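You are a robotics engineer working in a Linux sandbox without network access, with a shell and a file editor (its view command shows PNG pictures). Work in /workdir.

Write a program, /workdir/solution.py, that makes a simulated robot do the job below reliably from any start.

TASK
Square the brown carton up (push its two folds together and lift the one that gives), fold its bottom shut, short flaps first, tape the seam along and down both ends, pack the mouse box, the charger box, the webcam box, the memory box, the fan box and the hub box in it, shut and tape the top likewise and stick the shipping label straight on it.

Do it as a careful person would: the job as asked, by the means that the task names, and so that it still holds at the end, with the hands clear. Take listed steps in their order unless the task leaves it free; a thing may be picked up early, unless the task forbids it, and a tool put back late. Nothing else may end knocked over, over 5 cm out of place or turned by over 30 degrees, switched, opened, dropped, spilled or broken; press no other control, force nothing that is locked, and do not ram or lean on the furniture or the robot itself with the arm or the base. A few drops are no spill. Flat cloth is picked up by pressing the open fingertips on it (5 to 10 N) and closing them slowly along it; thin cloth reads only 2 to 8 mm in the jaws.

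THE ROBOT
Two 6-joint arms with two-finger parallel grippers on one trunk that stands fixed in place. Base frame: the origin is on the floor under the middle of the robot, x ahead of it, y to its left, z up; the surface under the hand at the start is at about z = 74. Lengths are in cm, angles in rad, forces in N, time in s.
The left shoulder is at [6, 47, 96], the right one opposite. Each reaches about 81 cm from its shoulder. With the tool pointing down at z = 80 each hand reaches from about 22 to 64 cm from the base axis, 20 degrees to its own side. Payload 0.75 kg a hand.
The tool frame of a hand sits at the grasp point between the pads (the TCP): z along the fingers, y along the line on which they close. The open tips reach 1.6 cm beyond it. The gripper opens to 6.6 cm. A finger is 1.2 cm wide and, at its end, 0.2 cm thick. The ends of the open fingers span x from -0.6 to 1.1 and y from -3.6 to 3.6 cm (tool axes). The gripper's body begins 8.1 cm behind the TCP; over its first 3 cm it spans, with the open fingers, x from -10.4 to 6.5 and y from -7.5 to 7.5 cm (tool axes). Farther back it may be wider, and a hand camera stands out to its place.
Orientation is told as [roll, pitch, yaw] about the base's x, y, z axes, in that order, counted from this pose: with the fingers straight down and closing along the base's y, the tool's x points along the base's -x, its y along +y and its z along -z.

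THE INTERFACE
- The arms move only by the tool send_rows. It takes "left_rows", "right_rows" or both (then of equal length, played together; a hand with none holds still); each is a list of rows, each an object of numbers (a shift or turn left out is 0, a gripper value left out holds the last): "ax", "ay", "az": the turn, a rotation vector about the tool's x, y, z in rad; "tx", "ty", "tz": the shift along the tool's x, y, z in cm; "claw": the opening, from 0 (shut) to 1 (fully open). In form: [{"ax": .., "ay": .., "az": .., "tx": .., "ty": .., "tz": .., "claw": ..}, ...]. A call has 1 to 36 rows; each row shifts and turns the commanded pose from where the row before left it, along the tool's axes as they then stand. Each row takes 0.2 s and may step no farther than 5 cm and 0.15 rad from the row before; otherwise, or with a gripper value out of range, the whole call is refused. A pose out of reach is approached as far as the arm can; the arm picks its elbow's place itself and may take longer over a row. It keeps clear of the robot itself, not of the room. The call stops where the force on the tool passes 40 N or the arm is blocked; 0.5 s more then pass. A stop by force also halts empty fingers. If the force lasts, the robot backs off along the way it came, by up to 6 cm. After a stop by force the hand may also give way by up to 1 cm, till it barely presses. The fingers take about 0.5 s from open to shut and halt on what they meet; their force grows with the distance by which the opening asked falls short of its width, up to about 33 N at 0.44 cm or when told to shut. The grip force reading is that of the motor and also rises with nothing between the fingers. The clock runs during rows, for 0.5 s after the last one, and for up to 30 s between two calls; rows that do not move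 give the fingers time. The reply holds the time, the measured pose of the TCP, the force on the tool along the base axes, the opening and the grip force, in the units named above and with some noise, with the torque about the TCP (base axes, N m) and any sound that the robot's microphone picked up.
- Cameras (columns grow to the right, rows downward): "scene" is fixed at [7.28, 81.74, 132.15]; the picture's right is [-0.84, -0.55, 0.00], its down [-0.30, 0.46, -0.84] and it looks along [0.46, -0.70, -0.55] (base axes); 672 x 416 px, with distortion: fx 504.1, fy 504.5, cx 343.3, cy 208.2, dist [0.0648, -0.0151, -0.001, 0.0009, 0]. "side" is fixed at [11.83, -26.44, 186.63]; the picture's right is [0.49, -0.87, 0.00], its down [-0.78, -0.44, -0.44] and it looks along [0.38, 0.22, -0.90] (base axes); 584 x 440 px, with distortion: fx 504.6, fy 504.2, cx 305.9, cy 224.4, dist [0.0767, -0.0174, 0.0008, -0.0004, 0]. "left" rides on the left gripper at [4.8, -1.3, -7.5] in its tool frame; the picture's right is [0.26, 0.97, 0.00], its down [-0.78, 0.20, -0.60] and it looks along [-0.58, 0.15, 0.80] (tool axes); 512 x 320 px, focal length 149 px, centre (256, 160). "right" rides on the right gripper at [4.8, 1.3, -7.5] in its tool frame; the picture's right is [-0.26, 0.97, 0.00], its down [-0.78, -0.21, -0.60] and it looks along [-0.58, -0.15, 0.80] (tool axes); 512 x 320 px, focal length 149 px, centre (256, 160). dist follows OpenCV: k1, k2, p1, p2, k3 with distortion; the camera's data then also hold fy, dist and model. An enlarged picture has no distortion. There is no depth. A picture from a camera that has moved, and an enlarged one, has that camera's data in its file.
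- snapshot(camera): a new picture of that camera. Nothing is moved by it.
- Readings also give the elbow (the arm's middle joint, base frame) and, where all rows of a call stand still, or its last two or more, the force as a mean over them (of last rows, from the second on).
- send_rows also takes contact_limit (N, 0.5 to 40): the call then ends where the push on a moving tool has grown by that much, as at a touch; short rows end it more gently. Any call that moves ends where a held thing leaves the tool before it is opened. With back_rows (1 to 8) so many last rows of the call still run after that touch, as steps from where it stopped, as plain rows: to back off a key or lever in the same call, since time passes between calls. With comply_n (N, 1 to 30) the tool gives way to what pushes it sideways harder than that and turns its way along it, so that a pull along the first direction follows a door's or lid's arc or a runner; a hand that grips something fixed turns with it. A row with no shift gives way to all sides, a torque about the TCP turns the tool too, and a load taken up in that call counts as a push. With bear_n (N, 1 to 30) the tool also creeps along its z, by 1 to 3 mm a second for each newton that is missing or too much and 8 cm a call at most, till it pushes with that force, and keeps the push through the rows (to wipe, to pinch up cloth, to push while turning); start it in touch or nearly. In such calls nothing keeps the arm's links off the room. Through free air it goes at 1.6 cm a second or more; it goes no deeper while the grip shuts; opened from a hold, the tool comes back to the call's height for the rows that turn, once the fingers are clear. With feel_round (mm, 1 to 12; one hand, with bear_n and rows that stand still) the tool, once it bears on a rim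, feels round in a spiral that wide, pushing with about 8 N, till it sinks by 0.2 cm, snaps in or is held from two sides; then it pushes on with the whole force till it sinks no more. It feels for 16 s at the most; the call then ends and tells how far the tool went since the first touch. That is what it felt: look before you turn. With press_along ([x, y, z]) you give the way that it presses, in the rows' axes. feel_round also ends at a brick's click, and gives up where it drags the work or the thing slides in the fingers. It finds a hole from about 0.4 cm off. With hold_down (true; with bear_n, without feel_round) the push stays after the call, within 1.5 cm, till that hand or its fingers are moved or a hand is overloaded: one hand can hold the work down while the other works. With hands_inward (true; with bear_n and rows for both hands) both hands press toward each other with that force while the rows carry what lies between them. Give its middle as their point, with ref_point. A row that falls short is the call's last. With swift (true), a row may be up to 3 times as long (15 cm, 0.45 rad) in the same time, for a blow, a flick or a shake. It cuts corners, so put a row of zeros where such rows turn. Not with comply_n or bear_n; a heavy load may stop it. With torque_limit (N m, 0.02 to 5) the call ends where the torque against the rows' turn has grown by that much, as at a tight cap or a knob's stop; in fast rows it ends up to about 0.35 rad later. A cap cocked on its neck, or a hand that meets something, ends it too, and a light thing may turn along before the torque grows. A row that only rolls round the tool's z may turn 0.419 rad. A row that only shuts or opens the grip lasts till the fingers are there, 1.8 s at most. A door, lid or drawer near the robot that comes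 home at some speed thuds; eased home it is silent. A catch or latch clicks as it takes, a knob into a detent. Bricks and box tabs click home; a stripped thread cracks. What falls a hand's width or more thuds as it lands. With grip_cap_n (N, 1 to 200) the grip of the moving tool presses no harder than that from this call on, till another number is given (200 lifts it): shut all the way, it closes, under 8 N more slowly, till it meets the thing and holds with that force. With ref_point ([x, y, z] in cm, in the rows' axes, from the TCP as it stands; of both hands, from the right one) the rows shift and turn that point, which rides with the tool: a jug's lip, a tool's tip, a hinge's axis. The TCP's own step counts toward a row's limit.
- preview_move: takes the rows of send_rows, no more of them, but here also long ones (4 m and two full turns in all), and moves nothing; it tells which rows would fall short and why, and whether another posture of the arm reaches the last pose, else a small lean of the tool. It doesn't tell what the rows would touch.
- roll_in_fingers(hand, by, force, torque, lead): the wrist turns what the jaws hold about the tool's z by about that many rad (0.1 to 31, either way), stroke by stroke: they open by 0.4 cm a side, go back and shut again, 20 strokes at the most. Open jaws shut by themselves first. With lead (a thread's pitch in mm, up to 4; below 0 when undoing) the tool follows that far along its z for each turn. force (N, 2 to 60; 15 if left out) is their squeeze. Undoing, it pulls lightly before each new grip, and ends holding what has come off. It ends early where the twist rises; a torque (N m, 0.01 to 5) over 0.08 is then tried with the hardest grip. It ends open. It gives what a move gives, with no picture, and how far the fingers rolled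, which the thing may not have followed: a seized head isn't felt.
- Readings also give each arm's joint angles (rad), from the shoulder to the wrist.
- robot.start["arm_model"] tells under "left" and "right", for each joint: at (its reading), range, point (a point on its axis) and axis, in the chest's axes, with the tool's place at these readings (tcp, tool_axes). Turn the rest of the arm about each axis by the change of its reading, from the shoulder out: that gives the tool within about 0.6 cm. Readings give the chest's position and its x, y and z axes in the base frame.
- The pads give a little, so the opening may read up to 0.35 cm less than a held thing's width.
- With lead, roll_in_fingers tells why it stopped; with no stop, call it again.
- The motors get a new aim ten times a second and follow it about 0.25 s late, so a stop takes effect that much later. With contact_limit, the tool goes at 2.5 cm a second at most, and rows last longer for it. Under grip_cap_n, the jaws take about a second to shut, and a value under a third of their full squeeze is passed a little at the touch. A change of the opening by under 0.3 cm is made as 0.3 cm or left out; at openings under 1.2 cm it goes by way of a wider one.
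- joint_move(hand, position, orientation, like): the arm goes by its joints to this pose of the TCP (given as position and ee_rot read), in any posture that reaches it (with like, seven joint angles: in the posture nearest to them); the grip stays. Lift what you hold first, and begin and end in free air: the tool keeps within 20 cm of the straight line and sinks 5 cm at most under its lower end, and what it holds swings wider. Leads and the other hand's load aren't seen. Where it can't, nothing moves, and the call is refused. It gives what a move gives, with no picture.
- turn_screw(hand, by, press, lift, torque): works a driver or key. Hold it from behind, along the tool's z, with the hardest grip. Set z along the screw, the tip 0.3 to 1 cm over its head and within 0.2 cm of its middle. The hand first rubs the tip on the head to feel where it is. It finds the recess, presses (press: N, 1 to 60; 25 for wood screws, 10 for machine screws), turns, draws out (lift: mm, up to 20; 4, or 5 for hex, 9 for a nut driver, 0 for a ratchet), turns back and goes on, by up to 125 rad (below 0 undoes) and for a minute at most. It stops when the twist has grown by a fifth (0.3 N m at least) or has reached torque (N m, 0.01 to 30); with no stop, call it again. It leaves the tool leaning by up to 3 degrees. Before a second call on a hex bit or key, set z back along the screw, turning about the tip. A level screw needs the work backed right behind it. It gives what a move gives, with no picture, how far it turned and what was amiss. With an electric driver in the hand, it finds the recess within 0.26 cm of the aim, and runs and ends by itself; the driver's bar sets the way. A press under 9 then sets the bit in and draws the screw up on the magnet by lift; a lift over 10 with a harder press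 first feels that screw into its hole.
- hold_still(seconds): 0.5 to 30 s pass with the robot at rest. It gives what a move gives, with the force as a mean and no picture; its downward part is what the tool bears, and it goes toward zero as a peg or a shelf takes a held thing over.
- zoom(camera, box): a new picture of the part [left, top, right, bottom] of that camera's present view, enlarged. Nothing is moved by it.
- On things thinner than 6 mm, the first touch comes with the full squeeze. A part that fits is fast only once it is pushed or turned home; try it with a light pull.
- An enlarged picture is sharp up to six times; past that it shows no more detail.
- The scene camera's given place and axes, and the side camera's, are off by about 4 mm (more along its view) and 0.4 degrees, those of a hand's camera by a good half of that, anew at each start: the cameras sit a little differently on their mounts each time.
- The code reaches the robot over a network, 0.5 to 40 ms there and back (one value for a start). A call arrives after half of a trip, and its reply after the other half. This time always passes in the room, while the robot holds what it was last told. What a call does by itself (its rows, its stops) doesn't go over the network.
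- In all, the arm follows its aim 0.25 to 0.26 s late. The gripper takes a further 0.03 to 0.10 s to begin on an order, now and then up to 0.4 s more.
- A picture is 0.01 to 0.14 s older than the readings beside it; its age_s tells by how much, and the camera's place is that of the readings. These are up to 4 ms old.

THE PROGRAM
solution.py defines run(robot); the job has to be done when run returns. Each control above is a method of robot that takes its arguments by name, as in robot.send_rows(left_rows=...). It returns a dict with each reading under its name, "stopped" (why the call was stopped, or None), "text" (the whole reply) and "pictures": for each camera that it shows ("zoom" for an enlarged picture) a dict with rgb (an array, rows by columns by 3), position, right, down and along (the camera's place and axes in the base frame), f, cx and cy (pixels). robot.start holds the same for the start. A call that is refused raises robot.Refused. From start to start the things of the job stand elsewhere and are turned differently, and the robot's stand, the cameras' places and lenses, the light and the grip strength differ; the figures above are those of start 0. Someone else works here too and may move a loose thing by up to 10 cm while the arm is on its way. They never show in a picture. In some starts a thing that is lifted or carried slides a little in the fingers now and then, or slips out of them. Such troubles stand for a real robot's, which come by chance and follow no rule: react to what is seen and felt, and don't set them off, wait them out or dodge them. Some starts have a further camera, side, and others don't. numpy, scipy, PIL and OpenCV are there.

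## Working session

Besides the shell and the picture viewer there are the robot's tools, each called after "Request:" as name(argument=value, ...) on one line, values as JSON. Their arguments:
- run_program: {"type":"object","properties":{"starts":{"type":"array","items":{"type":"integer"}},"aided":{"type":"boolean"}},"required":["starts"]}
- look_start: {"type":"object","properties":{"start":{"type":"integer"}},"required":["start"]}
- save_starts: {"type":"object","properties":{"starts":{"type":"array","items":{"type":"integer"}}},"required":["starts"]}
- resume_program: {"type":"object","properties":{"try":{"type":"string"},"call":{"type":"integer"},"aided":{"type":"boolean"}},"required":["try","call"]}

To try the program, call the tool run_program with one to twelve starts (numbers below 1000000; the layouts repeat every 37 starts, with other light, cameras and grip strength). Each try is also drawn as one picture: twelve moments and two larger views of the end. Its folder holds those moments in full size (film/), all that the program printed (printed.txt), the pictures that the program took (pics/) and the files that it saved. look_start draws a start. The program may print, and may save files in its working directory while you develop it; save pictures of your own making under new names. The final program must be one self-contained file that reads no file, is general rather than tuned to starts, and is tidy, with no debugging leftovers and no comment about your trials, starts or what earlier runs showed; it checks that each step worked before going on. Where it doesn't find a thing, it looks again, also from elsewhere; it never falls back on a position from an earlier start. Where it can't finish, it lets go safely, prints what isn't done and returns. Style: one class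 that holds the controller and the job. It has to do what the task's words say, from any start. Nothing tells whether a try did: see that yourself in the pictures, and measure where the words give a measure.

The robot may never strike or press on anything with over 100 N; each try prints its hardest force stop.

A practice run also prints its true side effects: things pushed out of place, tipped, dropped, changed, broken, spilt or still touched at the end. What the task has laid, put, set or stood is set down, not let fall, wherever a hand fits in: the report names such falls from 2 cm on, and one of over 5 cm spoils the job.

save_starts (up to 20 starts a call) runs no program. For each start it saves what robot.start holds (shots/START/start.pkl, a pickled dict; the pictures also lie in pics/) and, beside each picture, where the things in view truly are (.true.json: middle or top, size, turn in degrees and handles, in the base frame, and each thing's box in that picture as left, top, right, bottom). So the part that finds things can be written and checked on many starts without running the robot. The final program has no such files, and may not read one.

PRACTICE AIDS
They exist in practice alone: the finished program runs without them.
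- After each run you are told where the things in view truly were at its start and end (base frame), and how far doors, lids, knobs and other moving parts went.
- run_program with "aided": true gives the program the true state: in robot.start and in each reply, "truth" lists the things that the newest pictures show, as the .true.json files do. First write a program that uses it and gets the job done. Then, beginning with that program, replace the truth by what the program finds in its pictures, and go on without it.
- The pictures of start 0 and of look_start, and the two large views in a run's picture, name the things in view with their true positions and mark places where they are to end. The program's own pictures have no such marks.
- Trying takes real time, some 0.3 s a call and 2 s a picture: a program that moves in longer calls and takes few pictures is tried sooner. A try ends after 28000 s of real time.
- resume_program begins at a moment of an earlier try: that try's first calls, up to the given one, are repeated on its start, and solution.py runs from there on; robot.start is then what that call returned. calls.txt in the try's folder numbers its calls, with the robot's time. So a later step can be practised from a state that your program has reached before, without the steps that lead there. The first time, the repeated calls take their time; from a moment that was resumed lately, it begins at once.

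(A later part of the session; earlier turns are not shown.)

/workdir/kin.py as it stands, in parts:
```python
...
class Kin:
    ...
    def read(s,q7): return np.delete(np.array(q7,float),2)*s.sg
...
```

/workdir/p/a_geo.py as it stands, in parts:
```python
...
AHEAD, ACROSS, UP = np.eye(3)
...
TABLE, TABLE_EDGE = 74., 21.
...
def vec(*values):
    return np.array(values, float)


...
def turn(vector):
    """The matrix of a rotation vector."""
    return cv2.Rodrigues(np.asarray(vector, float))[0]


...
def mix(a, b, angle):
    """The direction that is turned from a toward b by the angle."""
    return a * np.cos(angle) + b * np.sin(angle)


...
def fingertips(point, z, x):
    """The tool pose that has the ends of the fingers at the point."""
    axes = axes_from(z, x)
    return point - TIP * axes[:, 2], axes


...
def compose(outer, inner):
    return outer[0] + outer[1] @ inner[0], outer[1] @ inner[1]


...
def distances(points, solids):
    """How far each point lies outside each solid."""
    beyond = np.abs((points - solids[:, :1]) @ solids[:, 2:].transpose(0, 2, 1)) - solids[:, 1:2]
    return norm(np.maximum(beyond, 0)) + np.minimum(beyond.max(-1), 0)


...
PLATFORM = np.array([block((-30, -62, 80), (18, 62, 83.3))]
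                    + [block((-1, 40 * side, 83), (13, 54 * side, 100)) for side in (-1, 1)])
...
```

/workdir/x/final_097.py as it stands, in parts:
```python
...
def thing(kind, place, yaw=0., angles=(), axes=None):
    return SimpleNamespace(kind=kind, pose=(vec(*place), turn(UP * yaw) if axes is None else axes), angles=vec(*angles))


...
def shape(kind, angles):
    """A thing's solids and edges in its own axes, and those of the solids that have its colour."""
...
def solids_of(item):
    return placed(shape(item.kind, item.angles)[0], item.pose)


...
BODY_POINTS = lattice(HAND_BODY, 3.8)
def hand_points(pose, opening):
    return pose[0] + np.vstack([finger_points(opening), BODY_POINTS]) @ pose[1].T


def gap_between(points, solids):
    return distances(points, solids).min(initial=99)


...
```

```bash
cd /workdir && cat p/d_poses.py && cat dry2.py
```

```text
# ---------------------------------------------------------------- where the hands go
# These poses are in the axes of the thing that is worked on. A side is 1 for the left hand and -1
# for the right one. The angles of walls, flaps and the tape gun are in degrees here.

def at_fold(side, along, height, lean):
    """Open fingers at a fold of the flat carton, leaning away from it."""
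    return fingertips(vec(along, 0, height), mix(-UP, side * AHEAD, lean), -side * AHEAD)


def under_wall(angle, radius=13., push=0.):
    """Open fingers behind the wall that rises from the flat carton."""
    along, _, height = radius * mix(AHEAD, UP, np.radians(angle))
    return at_fold(-1, HALF_LENGTH - push + along, CARD + height, min(1.1, .55 + .35 * np.radians(angle)))


def pinning(height, back=0.):
    """Shut fingers that hold the lying carton down by its lowest flap."""
    way = mix(ACROSS, AHEAD, .4)
    return fingertips(vec(-1.8, -11.5, height) - back * way, mix(-UP, way, .87), -UP)


def pinching(side, back=0.):
    """Fingers round the upper flap of the tube's left wall."""
    axes = axes_from(mix(-UP, side * AHEAD, .6), -side * AHEAD)
    return vec(-4 * side, 8.15 + .22 * back, 11.4) - back * axes[:, 2], axes


def round_flap(index, angles, lean, flip, back):
    """Fingers round the middle of an upper flap, as it stands."""
    out = (AHEAD, -AHEAD, ACROSS, -ACROSS)[index - 1]
    hinge = out * (HALF_LENGTH, HALF_WIDTH, 0) + CARD / 2 * out + (SHORT_HINGE if index < 3 else LONG_HINGE) * UP
    along = mix(UP, -out, angles[index])
    axes = axes_from(-along, flip * np.cross(out, UP)) @ turn(ACROSS * lean)
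    return hinge + 5.5 * along - (TIP + back) * axes[:, 2], axes


def beside_flap(hinge, out, angle, radius, proud):
    """A point off the outer face of a flap that has turned inward by the angle."""
    return hinge + radius * mix(UP, -out, np.radians(angle)) + proud * mix(out, UP, np.radians(angle))


def at_short_corner(side, angle, radius=5., across=5.8):
    """Shut fingers behind a short flap, near the wall that the other hand holds."""
    out = -side * AHEAD
    point = beside_flap(vec(-10.9 * side, across, SHORT_HINGE), out, angle, radius, .45)
    return fingertips(point, .35 * ACROSS - UP - (.45 if angle < 126 else .2) * out, -ACROSS)


def at_short_middle(side, angle):
    """Shut fingers behind the middle of a short flap: the far one for the left hand."""
    point = beside_flap(vec(10.9 * side, -.5 * side, SHORT_HINGE), side * AHEAD, angle, 5.5, .5)
    return fingertips(point, mix(-UP, -side * ACROSS, .45), -side * ACROSS)


def leaning(side, point, lean=1.):
    """Shut fingers that lean out to their own side, flat face down."""
    return fingertips(point, mix(-UP, -side * ACROSS, lean), -AHEAD)


def behind_long_flap(side, angle, radius, down=0.):
    """Shut fingers behind a long flap; toward the seam the right ones move on, so that they pass the left ones."""
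    hinge = vec(-2 if side > 0 else np.interp(angle, (55, 90), (-2, 1)), 7.85 * side, LONG_HINGE - down)
    return leaning(side, beside_flap(hinge, side * ACROSS, angle, radius, .33))


def folding_long_flap(side, angle):
    """Both hands need the same long lever, or the carton slides off; at the end the right one makes way."""
    radii, downs = ((6.4, 6), (0, .75)) if side > 0 else ((6.7, 4.55), (0, 1.8))
    radius, down = np.interp(angle, (45, 90), radii), np.interp(angle, (45, 90), downs)
    return behind_long_flap(side, angle, radius, down)


def inside_long_flap(side, angle):
    point = beside_flap(vec(0, 7.85 * side, LONG_HINGE), side * ACROSS, angle, 6, -.35)
    return leaning(side, point, .3 - .12 * np.radians(angle))


def at_long_edge(side, angle):
    """A finger's face against the free edge of a long flap that is spread outward."""
    lean = np.interp(angle, (-90, -60, -30), (.8, .58, .4))
    edge = beside_flap(vec(-2, 8.15 * side, LONG_HINGE), side * ACROSS, angle, FLAP, 0)
    return leaning(side, edge + 3 * mix(-UP, -side * ACROSS, lean - .26), lean)


def clamping(side, point, roll, gap):
    """Open fingertips square on a long wall, beside the point."""
    axes = turn(ACROSS * (roll + .15)) @ axes_from(-side * ACROSS, -UP)
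    return point + side * (HALF_WIDTH + CARD + gap + TIP) * ACROSS, axes


def shoving(gap):
    """Open fingertips low on the left wall."""
    return fingertips(vec(0, 8.6 + gap, -.6), -ACROSS - .36 * UP, -UP)


AT_HANDLE = vec(-4.8, -1.7, 0), DOWNWARD
ROUND_HANDLE = 3.8


def rolling(along, height, tilt, skew=0.):
    """The tape gun, hanging with its roller over the seam; the skew sets in as it tilts back."""
    axes = turn(UP * skew * max(0, tilt - 10) / 50) @ axes_from(-ACROSS, mix(-UP, AHEAD, np.radians(tilt)))
    return vec(along, 0, LID + height) - axes @ ROLLER, axes


def reared(pull, pitch, swing):
    """The tape gun in the axes of its place: raised on its tip, pulled along, and swung round its roll."""
    tip, raised = ROLLER + vec(.65, 0, -2.9), turn(pitch * ACROSS)
    axes = turn(-swing * UP) @ raised
    return tip + pull + raised @ (ROLL - tip) - axes @ ROLL, axes


# The way of the label's near end: off the feeder, and down on the carton round the place of its far edge.
LABEL_EDGE = vec(5.7, -4.05, LID)
PEELING = [vec(along - 4.3, 0, rise)
           for along, rise in ((-4, 7), (-3, 0), (0, 0), (0, 1.1), (.7, 3), (2.5, 7), (4, 13))]
LAYING = [LABEL_EDGE + radius * mix(-AHEAD, UP, np.radians(angle))
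          for angle, radius in ((65, 15), (55, 12), (47, 9.8), (35, 9.8), (22, 9.7), (11.5, 9.5))]


def at_label(point, swing):
    """Fingers above and below the near end of a label."""
    axes = axes_from(mix(AHEAD, -UP, .6), -ACROSS) @ turn(ACROSS * swing)
    return point - TIP * axes[:, 2], axes


def gripping(size, flip, lift, shift, tilt=0., roll=0., skew=0.):
    """Fingers round a box, and their opening; None if they do not fit it so."""
    across = size[(flip + 1) % 2]
    need = across / np.cos(skew) + 1.3 * abs(np.tan(skew)) + 1.6 * abs(np.tan(roll))
    axes = turn(UP * (flip * SQUARE + skew)) @ turn(AHEAD * roll) @ turn(ACROSS * tilt) @ DOWNWARD
    opening = min(FULL_OPENING, need + 1.8)
    height = max(lift, .35 + .6 * abs(axes[2, 0]) + opening / 2 * abs(axes[2, 1]), size[2] - 2.2)
    if need > 6.15 or height + across / 2 * abs(axes[2, 1]) > size[2] - .6:
        return None
    tip = (height - size[2] / 2) * UP - shift * mix(AHEAD, ACROSS, flip * SQUARE)
    return (tip - TIP * axes[:, 2], axes), opening


def awkwardness(lean):
    return np.abs(lean) @ (1, 3, 2)


LEANS = sorted(np.radians(list(itertools.product((0, -12, 12, -24, 24, -35, 35, -45, 45, -52, 52), (0, -8, 8, -15, 15),
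                                                 (0, -12, 12, -24, 24)))), key=awkwardness)

# How each box is packed, in this order: where the middle of its bottom comes to lie, the way of its
# long side, the way that it leans in the hand and by how many degrees, and where it is held (height
# and shift). The low boxes lie at the ends, under the short flaps.
PACKING = {name: SimpleNamespace(place=vec(*place), way=way, out=out, lean=np.radians(lean),
                                 lift=lift, shift=shift, aside=aside)
           for name, place, way, out, lean, lift, shift, aside in (
               ('hub', (6.2, 3.3, 0), ACROSS, AHEAD, 25, 1.1, -2.2, 0),
               ('fan', (7.15, -4, 0), ACROSS, AHEAD, 25, 1.1, 1.3, 0),
               ('memory', (-6.5, -1.5, 0), ACROSS, -AHEAD, 25, .8, 0, 0),
               ('webcam', (0, 5.5, 0), -AHEAD, ACROSS, 15, 3.2, 1.8, -1.2),
               ('mouse', (0, -3.05, -.2), ACROSS, AHEAD, 0, 1.6, 0, 1.4),
               ('charger', (0, -2.5, 3.6), ACROSS, AHEAD, 0, 1.2, 0, 0))}
FLOOR = -4.4


def packed(name):
    """The pose in the carton at which a box is let go: on its inner edge, if it leans."""
    plan, size = PACKING[name], BOXES[name]
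    lean = turn(np.cross(plan.out, UP) * plan.lean)
    edge = plan.place + FLOOR * UP - size[1] / 2 * plan.out
    return edge + lean @ (size[1] * plan.out + size[2] * UP) / 2, lean @ turn(UP * heading(plan.way))

"""ideal robot, known things: reach and clearance of the whole job. python3 dry2.py [layouts]"""
import glob,pickle,sys,time,traceback
exec(''.join(open(f).read() for f in sorted(glob.glob('/workdir/p/[a-z]_*.py'))))
np.set_printoptions(precision=2,suppress=True,linewidth=170)
LAY=pickle.load(open('st/layouts.pkl','rb'))
class Fake:
    class Refused(Exception): pass
    def __init__(s,n): s.start=pickle.load(open(f'/workdir/shots/{n}/start.pkl','rb')); s.n=0; s.rows=0; s.w={h:6.6 for h in HANDS}
    def rep(s):
        s.n+=1; r=dict(s.start)
        for h in HANDS: r[h+'_joint angles']=np.insert(s.p.arm[h].wish*MIRROR[h],2,0); r[h+'_width']=s.w[h]
        return r
    def send_rows(s,**kw):
        for h in HANDS:
            rows=kw.get(h+'_rows')
            if rows and 'claw' in rows[0]:
                s.w[h]=rows[0]['claw']*6.6
                if s.w[h]==0:
                    f=sys._getframe(4); n=f.f_code.co_name
                    if n=='take_box': L=f.f_locals; s.w[h]=BOXES[L['name']][np.abs(L['grasp'][1][:2,1]).argmax()]-.1
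                    if n=='grip_flap': s.w[h]=.23
                    if n=='grip_gun': s.w[h]=2.1
        s.rows+=len(rows or kw['left_rows']); return s.rep()
    def __getattr__(s,k): return lambda **kw: s.rep()
class Dry(Packer):
    def survey(s): s.park(*HANDS); s.things=s.lay; s.wood_end=62; s.lay_out_work()
    def find(s,name,*a): s.robot.n+=2; return s.things[name]
    def gauge(s,*a): pass
    def check_packed(s,*a): pass
    def check_tape(s,*a):
        try: Packer.check_tape(s)
        except RuntimeError as e:
            if "tape" not in str(e): raise
    def feel_roller(s): pass
    def peer(s,*a):
        s.seen=0; Packer.peer(s,*a)
        if not s.seen: s.worst[('peer','r','%.0f'%a[2][0])]=(-1,0)
        return []
    def tape_end(s,side,tilt,torque):
        s.roll(6,(13.3*side,-3.3-.8*side,tilt)); free=s.aim(RIGHT); tw=lambda r:compose(shifted(free,r*UP-1.9*side*AHEAD),(0*UP,turn(UP*side*.5)))
        pose=s.things['gun'].pose; s.move({RIGHT:[tw(r) for r in ((0,-.5,3) if side>0 else (0,1.5,-2.3))]+[shifted(free,(4.5 if side>0 else 1.2)*UP)]})
    def attempt(s,*a):
        for f in a: f()
        return True
    def look(s,*a,**k): s.seen=1; return []
    def spot(s,name,item,*a,**k): return None if name=='feeder' else item
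    def play(s,paths,opening=None):
        f=sys._getframe(1)
        while f.f_code.co_name in('move','move_gun','roll','settle','grip','release','travel','approach','park','hover','close_in','carry_tube','pass_straight_wrist','<listcomp>'): f=f.f_back
        where=f.f_code.co_name
        for i in range(0,max(map(len,paths.values())),2):
            Q={h:paths[h][i] if h in paths else s.arm[h].wish for h in HANDS}
            for h in paths:
                a=s.arm[h]; pose,el,wr,_=forward(h,Q[h]); w=s.width(h); o=RIGHT if h==LEFT else LEFT
                P=hand_points(pose,w); body=P[len(P)-len(BODY_POINTS):]
                G={n:gap_between(P,solids_of(t)) for n,t in s.things.items() if n!=a.held and n!='carton' and not(where=='take_box' and n==f.f_locals['name']) and not(n=='gun' and 'gun' in where) and not(n=='feeder' and 'label' in where) and not (n in BOXES and n==f.f_locals.get('name')) and where!='nudge_to_wall'}
                G['table']=body[:,2].min()-74; G['plat']=min(gap_between(P,PLATFORM),gap_between(np.linspace(el,wr,7),PLATFORM[:1])-4); G['arm']=gap_between(P,arm_solids(o,Q[o],NO_ERROR,s.width(o)))
                if a.held=='gun':
                    gp=lattice(placed(shape('gun',())[0],compose(pose,a.grasp)),3); G['gun-feeder']=gap_between(gp,solids_of(s.things['feeder'])); G['gun-arm']=gap_between(gp,arm_solids(o,Q[o],NO_ERROR,0))
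                    if where not in('tape_seam','tape_end'): G['gun-carton']=gap_between(np.vstack([gp,P]),solids_of(s.things['carton']))
                    G['torque']=132-1.53*norm((wr-SHOULDER[h])[:2])-.85*norm((pose[0]-SHOULDER[h])[:2])+1
                if where in('pack','take_box','set_box_down','peel_label','take_gun','grip_gun'): G['carton']=gap_between(body,solids_of(s.things['carton']))
                G['q5']=abs(Q[h][4])*5 if sys._getframe(1).f_code.co_name=='move' else 9
                for k,g in G.items():
                    key=(where,h[0],k)
                    if g<min(.5,s.worst.get(key,(9,))[0]): s.worst[key]=g,f.f_lineno
        super().play(paths,opening)
for n in [int(a) for a in sys.argv[1:]] or range(37):
    r=Fake(n); p=r.p=Dry(r); p.lay=LAY[n]; p.worst={}; t=time.time()
    g=p.lay['gun']; k=0
    try: p.work(); end='ok'
    except Exception as e: end='FAIL %s @ %s'%(e,[f'{x.name}:{x.line[:50]}' for x in traceback.extract_tb(e.__traceback__)[2:4]] if not isinstance(e,RuntimeError) else [f'{x.name}:{x.lineno}' for x in traceback.extract_tb(e.__traceback__)[2:]])
    print(n,end,'y0 %.0f'%p.flat_place[0][1],'calls',r.n,'rows',r.rows,'%.0fs'%(time.time()-t),' '.join('%s/%s/%s:%.1f@%d'%(*k,*v) for k,v in p.worst.items()),flush=True)
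```

```bash
cd /workdir && cat p/b_things.py && cat p/e_arms.py
```

```text
# ---------------------------------------------------------------- the things
# A thing has a kind, a pose and, if it is the carton, the angles of its shear and of its upper
# flaps (far, near, left, right: 0 is upright, a quarter turn is shut).

BOXES = {'hub': vec(7.4, 3.6, 2.4), 'fan': vec(5.5, 5.5, 2.4), 'memory': vec(8, 4.2, 2),
         'webcam': vec(7, 5, 4.6), 'mouse': vec(9.6, 5.6, 3.8), 'charger': vec(9, 4.8, 3.4)}
HALF_LENGTH, HALF_WIDTH, CARD, FLAP = 11., 8., .3, 8.1
SHORT_HINGE, LONG_HINGE, LID = 4.7, 5.1, 5.35
SQUARE = np.pi / 2
LABEL = vec(11.4, 7.6, .02)
ROLL, ROLLER = vec(3.6, .85, 0), vec(14.15, -5.05, 0)
REST_HEIGHT = {'lying': 0., 'tube': 13.1, 'crate': 5.2, 'gun': 2.9, 'feeder': 7.5}


def thing(kind, place, yaw=0., angles=(), axes=None):
    return SimpleNamespace(kind=kind, pose=(vec(*place), turn(UP * yaw) if axes is None else axes), angles=vec(*angles))


def carton_solids(angles, lower):
    """Walls and flaps round the carton's middle: x along the long walls, z along the tube."""
    across = mix(ACROSS, AHEAD, angles[0])
    walls = ((HALF_LENGTH * AHEAD, across, HALF_WIDTH, SHORT_HINGE),
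             (-HALF_LENGTH * AHEAD, -across, HALF_WIDTH, SHORT_HINGE),
             (HALF_WIDTH * across, -AHEAD, HALF_LENGTH, LONG_HINGE),
             (-HALF_WIDTH * across, AHEAD, HALF_LENGTH, LONG_HINGE))
    solids = []
    for (middle, along, half, hinge), upper in zip(walls, angles[1:]):
        out = np.cross(along, UP)
        solids.append(block((0, -half, -hinge), (CARD, half, hinge), (middle, axes_from(UP, out))))
        for up, angle in ((UP, upper), (-UP, lower)):
            pose = middle + CARD / 2 * out + hinge * up, axes_from(mix(up, -out, angle), mix(out, up, angle))
            solids.append(block((-CARD / 2, .2 - half, 0), (CARD / 2, half - .2, FLAP), pose))
    return np.array(solids)


def lying_middle(shear):
    """The pose of the tube in the axes of the wall that it lies on."""
    return HALF_WIDTH * mix(UP, AHEAD, shear) + (CARD + .05) * UP, turn(AHEAD * SQUARE)


def drum(middle, radius, half):
    return [block((-.96 * radius, -.27 * radius, -half), (.96 * radius, .27 * radius, half), (middle, turn(UP * angle)))
            for angle in np.arange(6) * np.pi / 6]


def shape(kind, angles):
    """A thing's solids and edges in its own axes, and those of the solids that have its colour."""
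    if kind == 'gun':
        handle = np.array([block((-15.3, -2.65, -1.55), (-2.6, -.75, 1.55))])
        painted = np.vstack([handle, drum(ROLL, 5.4, 2.4)])
        rings = (ROLL + 2.4 * UP, 5.4), (ROLL - 2.4 * UP, 5.4), (ROLL + 2.45 * UP, 3.8), (ROLLER + 2.7 * UP, 1.1, 8)
        edges = np.vstack([box_edges(handle)] + [ring_edges(*ring) for ring in rings])
        return np.vstack([painted, drum(ROLLER, 1.2, 2.7)[::2]]), edges, painted
    if kind == 'feeder':
        solids = np.array([block(-LABEL / 2, LABEL / 2), block((-2.4, -5.95, -7.5), (8.4, 5.95, -.2))])
        return solids, box_edges(solids), solids[:1]
    if kind == 'label':
        solids = np.array([block(-LABEL / 2, LABEL / 2)])
    elif kind in BOXES:
        solids = np.array([block(-BOXES[kind] / 2, BOXES[kind] / 2)])
    else:
        solids = carton_solids(angles, SQUARE if kind == 'crate' else 0)
    if kind == 'lying':
        solids = placed(solids, lying_middle(angles[0]))
    return solids, box_edges(solids, 2.5 if len(solids) == 1 else 4), solids


def solids_of(item):
    return placed(shape(item.kind, item.angles)[0], item.pose)


def falls(item):
    """The ways in which a thing may have come to lie: level at several heights, a box also on edge or aslant."""
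    kind, place = item.kind, item.pose[0]
    rest = TABLE + (BOXES[kind][2] / 2 if kind in BOXES else REST_HEIGHT[kind])
    ways = [thing(kind, at_height(place, rest + rise), heading(item.pose[1][:, 0])) for rise in (0, .9, 3.2, 4.5)]
    for angle, axis in itertools.product((SQUARE, .5, -.5), (AHEAD, ACROSS) if kind in BOXES else ()):
        axes = turn(angle * axis)
        ways.append(thing(kind, at_height(place, TABLE + BOXES[kind] @ np.abs(axes[2]) / 2), axes=axes))
    return ways


def shearings(item):
    """The thing as it is known; a lying carton also as it may be, opened more or less far."""
    shears = np.radians((88, 66, 44, 22, 0)) if item.kind == 'lying' else ()
    return [item] + [thing(item.kind, item.pose[0], 0, (shear, 0, 0, 0, 0), item.pose[1]) for shear in shears]


def upset(item):
    """Whether it is a box that does not lie flat."""
    return item.kind in BOXES and abs(item.pose[1][2, 2]) < .985


def nudged(item, by):
    """The thing shifted and turned along its own axes, with its angles changed."""
    place, axes = compose(item.pose, (by[:3], turn(by[3:6])))
    return thing(item.kind, place, angles=item.angles + by[6:], axes=axes)


# ---------------------------------------------------------------- the robot at work

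TABLE_TOP = np.array([block((10, -90, 70), (110, 90, TABLE))])
BACKDROP = np.array([block((72, -90, TABLE), (110, 90, 130))])
CARRYING_HEIGHT = 93.
RETRIES = 5


def finger_points(opening):
    return np.array([(x * (.6 + .29 * back), side * (opening / 2 + outer * (.25 + .27 * back)), TIP - back)
                     for back in (0, 1.2, 2.5, 4, 5.5, 7.1) for x in (-1, 0, 1) for side in (-1, 1)
                     for outer in (0, 1)])


BODY_POINTS = lattice(HAND_BODY, 3.8)


def hand_points(pose, opening):
    return pose[0] + np.vstack([finger_points(opening), BODY_POINTS]) @ pose[1].T


def gap_between(points, solids):
    return distances(points, solids).min(initial=99)


def steps_needed(start, end, speed):
    turned = norm(turn_of(end[1] @ start[1].T))
    return int(max(norm(end[0] - start[0]) / (.2 * speed), turned / min(.12, .012 * speed))) + 1


def straight(start, end, count):
    """Poses in even steps after the start, up to the end."""
    spin = turn_of(end[1] @ start[1].T)
    return [(start[0] + share * (end[0] - start[0]), turn(share * spin) @ start[1])
            for share in np.arange(1, count + 1) / count]


def filled(poses):
    return poses[:1] + [pose for start, end in zip(poses, poses[1:])
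                        for pose in straight(start, end, steps_needed(start, end, 15))]


def apart(first, second):
    """How far two poses differ; a tenth of a radian counts as a centimetre."""
    return max(norm(first[0] - second[0]), 10 * norm(turn_of(first[1] @ second[1].T)))


def lifted(pose, height):
    return at_height(pose[0], height), pose[1]


class Packer:
    """Keeps what is known of the arms, the cameras and the things, and does the job step by step."""

    def __init__(self, robot):
        self.robot, self.reading, self.cameras = robot, robot.start, robot.start['pictures']
        self.error = {camera: np.zeros(len(NO_ERROR) if camera in HANDS else 6) for camera in self.cameras}
        self.mount = {camera: view_of(camera, picture, None, None).told for camera, picture in self.cameras.items()}
        self.arm = {hand: SimpleNamespace(held=None, grasp=None, load=0., way=np.zeros(6)) for hand in HANDS}
        for hand in HANDS:
            self.mount[hand] = compose(inverse(forward(hand, self.joints(hand))[0]), self.mount[hand])
            self.take_over(hand)
        self.things, self.wood, self.tape_on_seam = {}, dict.fromkeys(self.cameras, 255 * WOOD), False
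        self.wood_end = self.carton_home = self.gun_home = self.taken_from = self.handle_width = self.swing = None
        self.flat_place = self.stand_place = self.tape_place = self.packing_place = None

    # ------------------------------------------------------------ moving

    def joints(self, hand):
        return np.delete(self.reading[hand + '_joint angles'], 2) * MIRROR[hand]

    def width(self, hand):
        return self.reading[hand + '_width']

    def tool(self, hand, joints):
        return forward(hand, joints, self.error[hand])[0]

    def at(self, hand):
        return self.tool(hand, self.joints(hand))

    def aim(self, hand):
        return self.tool(hand, self.arm[hand].wish)

    def lag(self, hand):
        """How far the tool is kept from its aim."""
        return self.at(hand)[0] - self.aim(hand)[0]

    def take_over(self, hand):
        """Goes on from where the arm is."""
        arm = self.arm[hand]
        arm.wish, arm.bias, arm.synced = self.joints(hand), np.zeros(6), False
        arm.command = forward(hand, arm.wish)[0]

    def heed(self, reading):
        """Takes in the reply to a move."""
        self.reading = reading
        for hand, arm in self.arm.items():
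            if arm.held:
                self.things[arm.held].pose = compose(self.at(hand), arm.grasp)
        if reading['stopped'] or 'out of reach' in reading['text']:
            for hand in HANDS:
                self.take_over(hand)
            raise RuntimeError(f"the arm stopped short ({reading['stopped'] or 'out of reach'})")

    def sync(self, hand):
        """In free air, brings the arm by its joints to the commanded pose that is kept here."""
        arm = self.arm[hand]
        (place, axes), arm.synced = arm.command, False
        with contextlib.suppress(self.robot.Refused):
            self.heed(self.robot.joint_move(hand=hand, position=place.tolist(),
                                            like=np.insert(arm.wish * MIRROR[hand], 2, 0).tolist(),
                                            orientation=Rotation.from_matrix(axes @ DOWNWARD).as_euler('xyz').tolist()))
            arm.synced = True

    def row(self, hand, joints):
        """The row that brings the arm to these joint angles, for all its sag and friction."""
        arm = self.arm[hand]
        sag, friction = sag_and_friction(hand, joints, arm.load)
        arm.way = np.clip(arm.way + 4 * (joints - arm.wish) / friction, -1, 1)
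        arm.bias, arm.wish = arm.bias * np.exp(-1.5 * np.abs(joints - arm.wish).max()), joints
        shift, axes = compose(inverse(arm.command), forward(hand, joints - sag + arm.way * friction + arm.bias)[0])
        spin = turn_of(axes)
        share = 1 / max(1, norm(shift) / 4.95, norm(spin) / .148)
        arm.command = compose(arm.command, (share * shift, turn(share * spin)))
        return dict(zip(('tx', 'ty', 'tz', 'ax', 'ay', 'az'), (share * np.r_[shift, spin]).tolist()))

    def play(self, paths, opening=None):
        """Sends the arms along equally long lists of joint angles."""
        for start in range(0, max(map(len, paths.values())), 36):
            rows = {hand + '_rows': [self.row(hand, joints) for joints in path[start:start + 36]]
                    for hand, path in paths.items()}
            for hand_rows in rows.values() if opening is not None else ():
                hand_rows[0]['claw'] = float(np.clip(opening / FULL_OPENING, 0, 1))
            self.heed(self.robot.send_rows(**rows))

    def wait(self, seconds):
        self.reading = self.robot.hold_still(seconds=seconds)

    def grip(self, hand, opening):
        self.play({hand: [self.arm[hand].wish] * 4}, opening)

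    def hold(self, hand, name, load=0.):
        arm = self.arm[hand]
        arm.held, arm.grasp, arm.load = name, compose(inverse(self.at(hand)), self.things[name].pose), load

    def release(self, hand, opening):
        self.arm[hand].held, self.arm[hand].load = None, 0.
        self.grip(hand, opening)

    def holding(self, hand, pose):
        """The tool pose that gives the held thing this pose."""
        return compose(pose, inverse(self.arm[hand].grasp))

    def settle(self, *hands, within=.2):
        """In free air, trims the command till the tools are at their aims."""
        for _ in range(3):
            astray = [hand for hand in hands if norm(self.lag(hand)) > within
                      or norm(turn_of(self.at(hand)[1].T @ self.aim(hand)[1])) > .015]
            if not astray:
                return
            for hand in astray:
                if norm(self.lag(hand)) > 1.5:
                    raise RuntimeError(f'the {hand} hand is held up')
                arm = self.arm[hand]
                miss = arm.wish - self.joints(hand)
                miss *= np.abs(miss) > .0012
                way = np.where(miss, np.sign(miss), arm.way)
                caution = .3 * (way - arm.way) * sag_and_friction(hand, arm.wish, arm.load)[1]
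                arm.bias, arm.way = arm.bias + miss.clip(-.03, .03) - caution, way
            self.play({hand: [self.arm[hand].wish] * 2 for hand in astray})

    def track(self, hand, poses, joints):
        """The joint angles for a run of close poses; None if the arm cannot follow it."""
        path = [joints]
        for pose in poses:
            path.append(backward(hand, pose, self.error[hand], path[-1]))
            if path[-1] is None or np.abs(path[-1] - path[-2]).max() > .9:
                return None
        return path[1:]

    def posture(self, hand, poses):
        """Joint angles at the first pose from which the arm can go through them all; None if there are none."""
        first = backward(hand, poses[0], self.error[hand], margin=-9)
        if first is None:
            return None
        flipped = np.r_[first[:3], wrap(first[3] + np.pi), -first[4], wrap(first[5] + np.pi)]
        run = filled(poses)
        paths = filter(None, (self.track(hand, run, joints) for joints in (first, flipped)))
        return max(paths, key=lambda path: min(.09, np.min([path - LOWEST, HIGHEST - path])), default=[None])[0]

    def wrist_bend(self, hand, poses):
        """The least bend of the wrist on the way through the poses; far below zero if the arm cannot go there."""
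        joints = self.posture(hand, poses)
        return -9 if joints is None else np.abs(self.track(hand, filled(poses), joints))[:, 4].min()

    def move(self, goals, speed=15., frame=(np.zeros(3), np.eye(3))):
        """Takes the tools through their lists of poses, in straight lines and in step."""
        runs = {hand: [self.aim(hand)] for hand in goals}
        for poses in zip(*goals.values()):
            ends = dict(zip(goals, (compose(frame, pose) for pose in poses)))
            count = max(steps_needed(runs[hand][-1], ends[hand], speed) for hand in goals)
            for hand in goals:
                runs[hand] += straight(runs[hand][-1], ends[hand], count)
        paths = {hand: self.track(hand, run[1:], self.arm[hand].wish) for hand, run in runs.items()}
        if None in paths.values():
            raise RuntimeError('a pose is out of reach')
        self.play(paths)

    def lower(self, hand, goal):
        """Whether the tool gets down to the goal; it goes in short steps, and no farther once it is held up."""
        for pose in straight(self.aim(hand), goal, int(norm(goal[0] - self.aim(hand)[0]) / 1.3) + 1):
            self.move({hand: [pose]}, 6)
            if self.lag(hand)[2] > 1.2:
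                return False
        return True

    def solids(self, *without):
        return np.vstack([NOTHING] + [solids_of(item) for name, item in self.things.items() if name not in without])

    def arm_solids(self, hand):
        return arm_solids(hand, self.joints(hand), self.error[hand], self.width(hand))

    def obstacles(self, hand):
        other = RIGHT if hand == LEFT else LEFT
        return np.vstack([TABLE_TOP, BACKDROP, PLATFORM, self.arm_solids(other), self.solids(self.arm[hand].held)])

    def joint_line(self, hand, start, end):
        """Joint angles in even steps that fit in rows."""
        count = int(np.abs(end - start).max() / .125) + 1
        while True:
            path = list(np.linspace(start, end, count + 1))
            poses = [self.tool(hand, joints) for joints in path]
            worst = max(max(norm(a[0] - b[0]) / 4.2, norm(turn_of(a[1].T @ b[1])) / .125)
                        for a, b in zip(poses, poses[1:]))
            if worst <= 1:
                return path[1:]
            count = int(count * worst) + 1

    def route(self, hand, goal):
        """Joint angles that lead to the goal, clear of all that is known."""
        arm, obstacles = self.arm[hand], self.obstacles(hand)
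        carried = [lattice(placed(shape(self.things[arm.held].kind, ())[0], arm.grasp), 3)] if arm.held else []
        local = np.vstack([finger_points(self.width(hand)), BODY_POINTS] + carried)

        def gaps(joints):
            (place, axes), elbow, wrist, _ = forward(hand, joints, self.error[hand])
            return np.minimum(distances(place + local @ axes.T, obstacles).min(1),
                              distances(np.linspace(elbow, wrist, 7), obstacles).min(1) - 5)

        def above(joints):
            pose = self.tool(hand, joints)
            inward = unit(at_height(SHOULDER[hand] - pose[0], 0))
            ways = 6 * UP, 14 * UP + 4 * inward, 24 * UP + 10 * inward, 8 * UP - 8 * pose[1][:, 2], 10 * UP - 3 * inward
            found = (backward(hand, shifted(pose, way), self.error[hand], joints) for way in ways)
            return [()] + [(tuple(joints),) for joints in found if joints is not None]

        @functools.lru_cache(None)
        def leg(start, end, margin):
            path = self.joint_line(hand, vec(*start), vec(*end))
            return path if all((gaps(joints) >= np.minimum(margin, least)).all() for joints in path) else None

        least = np.minimum(gaps(arm.wish), gaps(goal)) - .3
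        middle, dice = (arm.wish + goal) / 2, np.random.default_rng(0)
        scattered = middle - vec(0, .4, 0, 0, 0, 0) + dice.normal(0, .4, (12, 6))
        vias = [PARK * MIRROR[hand], *scattered.clip(LOWEST + .1, HIGHEST - .1)]
        routes = [(tuple(arm.wish), *out, *via, *back, tuple(goal)) for out, via, back in
                  itertools.product(above(arm.wish), [()] + [(tuple(via),) for via in vias], above(goal))]
        routes.sort(key=lambda stops: norm(np.diff(stops, axis=0) * (2, 2, 2, 1, 1, .5)).sum())
        for margin, stops in itertools.product((3, 1.3, .2), routes):
            if all(leg(*ends, margin) for ends in zip(stops, stops[1:])):
                return [joints for ends in zip(stops, stops[1:]) for joints in leg(*ends, margin)]
        raise RuntimeError('the arm finds no free way')

    def pass_straight_wrist(self, hand, path):
        """Rows steer the wrist badly while it is straight, so the arm goes by its joints there if it can."""
        before = copy.copy(self.arm[hand])
        for joints in path:
            self.row(hand, joints)
        self.sync(hand)
        if not self.arm[hand].synced:
            self.arm[hand] = before
            self.play({hand: path})
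            if np.abs(self.joints(hand) - path[-1]).max() > .5:
                self.take_over(hand)
                raise RuntimeError('the arm does not get past its straight wrist')

    def travel(self, hand, goal, opening=None):
        if np.abs(goal - self.arm[hand].wish).max() > 1e-3 or opening is not None:
            path = self.route(hand, goal) + [goal]
            for bent, part in itertools.groupby(path, lambda joints: joints is goal or abs(joints[4]) > .25):
                if bent:
                    self.play({hand: list(part)}, opening)
                else:
                    self.pass_straight_wrist(hand, list(part))
        if not self.arm[hand].synced:
            self.sync(hand)

    def approach(self, hand, poses, frame=(np.zeros(3), np.eye(3)), opening=None):
        """Travels to the first pose, in a posture from which the others can be followed."""
        goal = self.posture(hand, [compose(frame, pose) for pose in poses])
        if goal is None:
            raise RuntimeError('a pose is out of reach')
        self.travel(hand, goal, opening)

    def park(self, *hands):
        for hand in hands:
            self.travel(hand, PARK * MIRROR[hand])
```

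```bash
cd /workdir && cat p/a_geo.py | sed -n 1,249p | grep -n "PLATFORM\|HAND_BODY\|def fingertips" -A6 | head -80; cat > x/pinclr.py <<'EOF'
import glob
exec(''.join(open(f).read() for f in sorted(glob.glob('/workdir/p/[a-z]_*.py'))))
np.set_printoptions(precision=2,suppress=True,linewidth=170)
def pin(h,back,u,v,az,lean):
    way=mix(ACROSS,AHEAD,az)
    return fingertips(vec(u,v,h)-back*way,mix(-UP,way,lean),-UP)
def rep(u,v,az,lean):
    out=[]
    for x in 42.8,44.3,45.8:
        fr=vec(x,11,TABLE),turn(UP*np.radians(-100))
        pose=compose(fr,pin(.3,0,u,v,az,lean))
        P=hand_points(pose,0); B=P[-len(BODY_POINTS):]
        d=distances(P,PLATFORM); i=np.unravel_index(d.argmin(),d.shape)
        out.append('plat %.1f %s'%(d.min(),P[i[1] if d.shape[1]==len(P) else i[0]]))
    cg=[]
    for sh in 60,30,0,-30,-52,-62:
        c=thing('lying',fr[0],0,(np.radians(sh),0,0,0,0),fr[1])
        S=solids_of(c); Q=P[(P[:,2]>75.5)]
        cg.append(gap_between(Q,S))
    print(u,v,az,lean,'table %.1f'%(B[:,2].min()-74),out,np.array(cg))
print(PLATFORM[0])
for a in [(-1.8,-11.5,.4,.87),(-2.5,-12.3,.4,.87),(-1.8,-11.5,.4,.8),(-1.8,-11.5,.4,.75),(-1.8,-11.5,.5,.8),(-1.8,-11.5,.6,.8),(-1.8,-11.5,.5,.87),(-1.8,-11.5,.3,.8)]: rep(*a)
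EOF
python3 x/pinclr.py; grep -n "def pinning" -A4 x/final_097.py
```

```text
74:def fingertips(point, z, x):
75-    """The tool pose that has the ends of the fingers at the point."""
76-    axes = axes_from(z, x)
77-    return point - TIP * axes[:, 2], axes
78-
79-
80-def shifted(pose, by):
--
230:HAND_BODY = np.array([block((-3.5, -7.5, -11), (2.5, 7.5, -7.5)), block((-11, -2.2, -14.5), (-5.5, 2.2, -9.7)),
231-                      block((-6, -3, -23), (3, 3, -11)), block((4, -2.5, -8.7), (6.3, 2.5, -6.6))])
232:PLATFORM = np.array([block((-30, -62, 80), (18, 62, 83.3))]
233-                    + [block((-1, 40 * side, 83), (13, 54 * side, 100)) for side in (-1, 1)])
234-
235-
236-def finger_solids(opening):
237-    """The tapering fingers as steps, in the tool's axes."""
238-    return np.array([block((-.6 - .29 * back, side * opening / 2, TIP - back - 1.1),
--
247:    return np.vstack([links, placed(np.vstack([HAND_BODY, finger_solids(opening)]), pose)])
248-
249-
[[-6.    0.   81.65]
 [24.   62.    1.65]
 [ 1.    0.    0.  ]
 [ 0.    1.    0.  ]
 [ 0.    0.    1.  ]]
-1.8 -11.5 0.4 0.87 table 0.8 ['plat 0.3 [18.27 14.58 80.51]', 'plat 0.7 [18.1  21.03 84.  ]', 'plat 1.7 [19.6  21.03 84.  ]'] [0.26 1.42 0.36 0.59 1.36 0.68]
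-2.5 -12.3 0.4 0.87 table 0.8 ['plat -0.4 [17.61 15.41 80.51]', 'plat 0.7 [17.43 21.86 84.  ]', 'plat 1.2 [18.93 21.86 84.  ]'] [0.75 1.45 0.36 1.34 1.45 0.85]
-1.8 -11.5 0.4 0.8 table 1.5 ['plat 0.7 [18.66 14.33 81.29]', 'plat 1.9 [18.7  20.64 85.11]', 'plat 2.8 [20.2  20.64 85.11]'] [0.2  0.49 0.29 0.12 1.05 0.83]
-1.8 -11.5 0.4 0.75 table 2.0 ['plat 1.0 [18.97 14.14 81.82]', 'plat 2.5 [20.47 14.14 81.82]', 'plat 3.7 [20.67 20.33 85.86]'] [0.18 0.01 0.28 0.01 0.86 0.57]
-1.8 -11.5 0.5 0.8 table 1.5 ['plat 0.7 [18.68 15.64 81.29]', 'plat 2.2 [20.18 15.64 81.29]', 'plat 3.4 [20.86 22.06 85.11]'] [0.16 0.41 0.29 0.12 1.05 0.72]
-1.8 -11.5 0.6 0.8 table 1.5 ['plat 0.8 [18.84 16.95 81.29]', 'plat 2.3 [20.34 16.95 81.29]', 'plat 3.8 [21.84 16.95 81.29]'] [0.12 0.43 0.18 0.12 1.05 0.71]
-1.8 -11.5 0.5 0.87 table 0.8 ['plat 0.3 [18.32 15.93 80.51]', 'plat 1.1 [18.8  22.51 84.  ]', 'plat 2.4 [20.3  22.51 84.  ]'] [0.2  1.29 0.36 0.35 1.32 0.68]
-1.8 -11.5 0.3 0.8 table 1.5 ['plat 0.6 [18.6  18.17 83.02]', 'plat 1.8 [18.19 19.15 85.11]', 'plat 2.5 [19.69 19.15 85.11]'] [0.26 0.56 0.29 0.12 1.05 0.99]
686:def pinning(height, back=0.):
687-    """Shut fingers that hold the lying carton down by its lowest flap."""
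688-    way = mix(ACROSS, AHEAD, .4)
689-    return fingertips(vec(-2, -12.1, height) - back * way, mix(-UP, way, .87), -UP)
690-
```

```bash
cd /workdir && ./build final && wc -l solution.py && awk 'length>120' solution.py | wc -l && python3 -m pyflakes solution.py 2>&1 | head; cp solution.py x/final_127.py; sed -n 1,40p solution.py
```

```text
2249 solution.py
0
python3.13: No module named pyflakes
"""Sets up a carton, packs six boxes in it, tapes it shut and labels it.

Lengths are in cm. A pose is a pair of a place and a matrix whose columns are its axes.
"""
import contextlib
import copy
import functools
import itertools
import re
from types import SimpleNamespace

import cv2
import numpy as np
from scipy.spatial.transform import Rotation

HANDS = LEFT, RIGHT = 'left', 'right'
SIDE = {LEFT: 1, RIGHT: -1}
AHEAD, ACROSS, UP = np.eye(3)
DOWNWARD = np.diag([-1., 1., -1.])
TABLE, TABLE_EDGE = 74., 21.
TIP = 1.6
FULL_OPENING = 6.6
NOTHING = np.zeros((0, 5, 3))


# ---------------------------------------------------------------- geometry

def vec(*values):
    return np.array(values, float)


def norm(v):
    return np.linalg.norm(v, axis=-1)


def unit(v):
    return v / np.maximum(norm(v), 1e-9)[..., None]


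def turn(vector):
```

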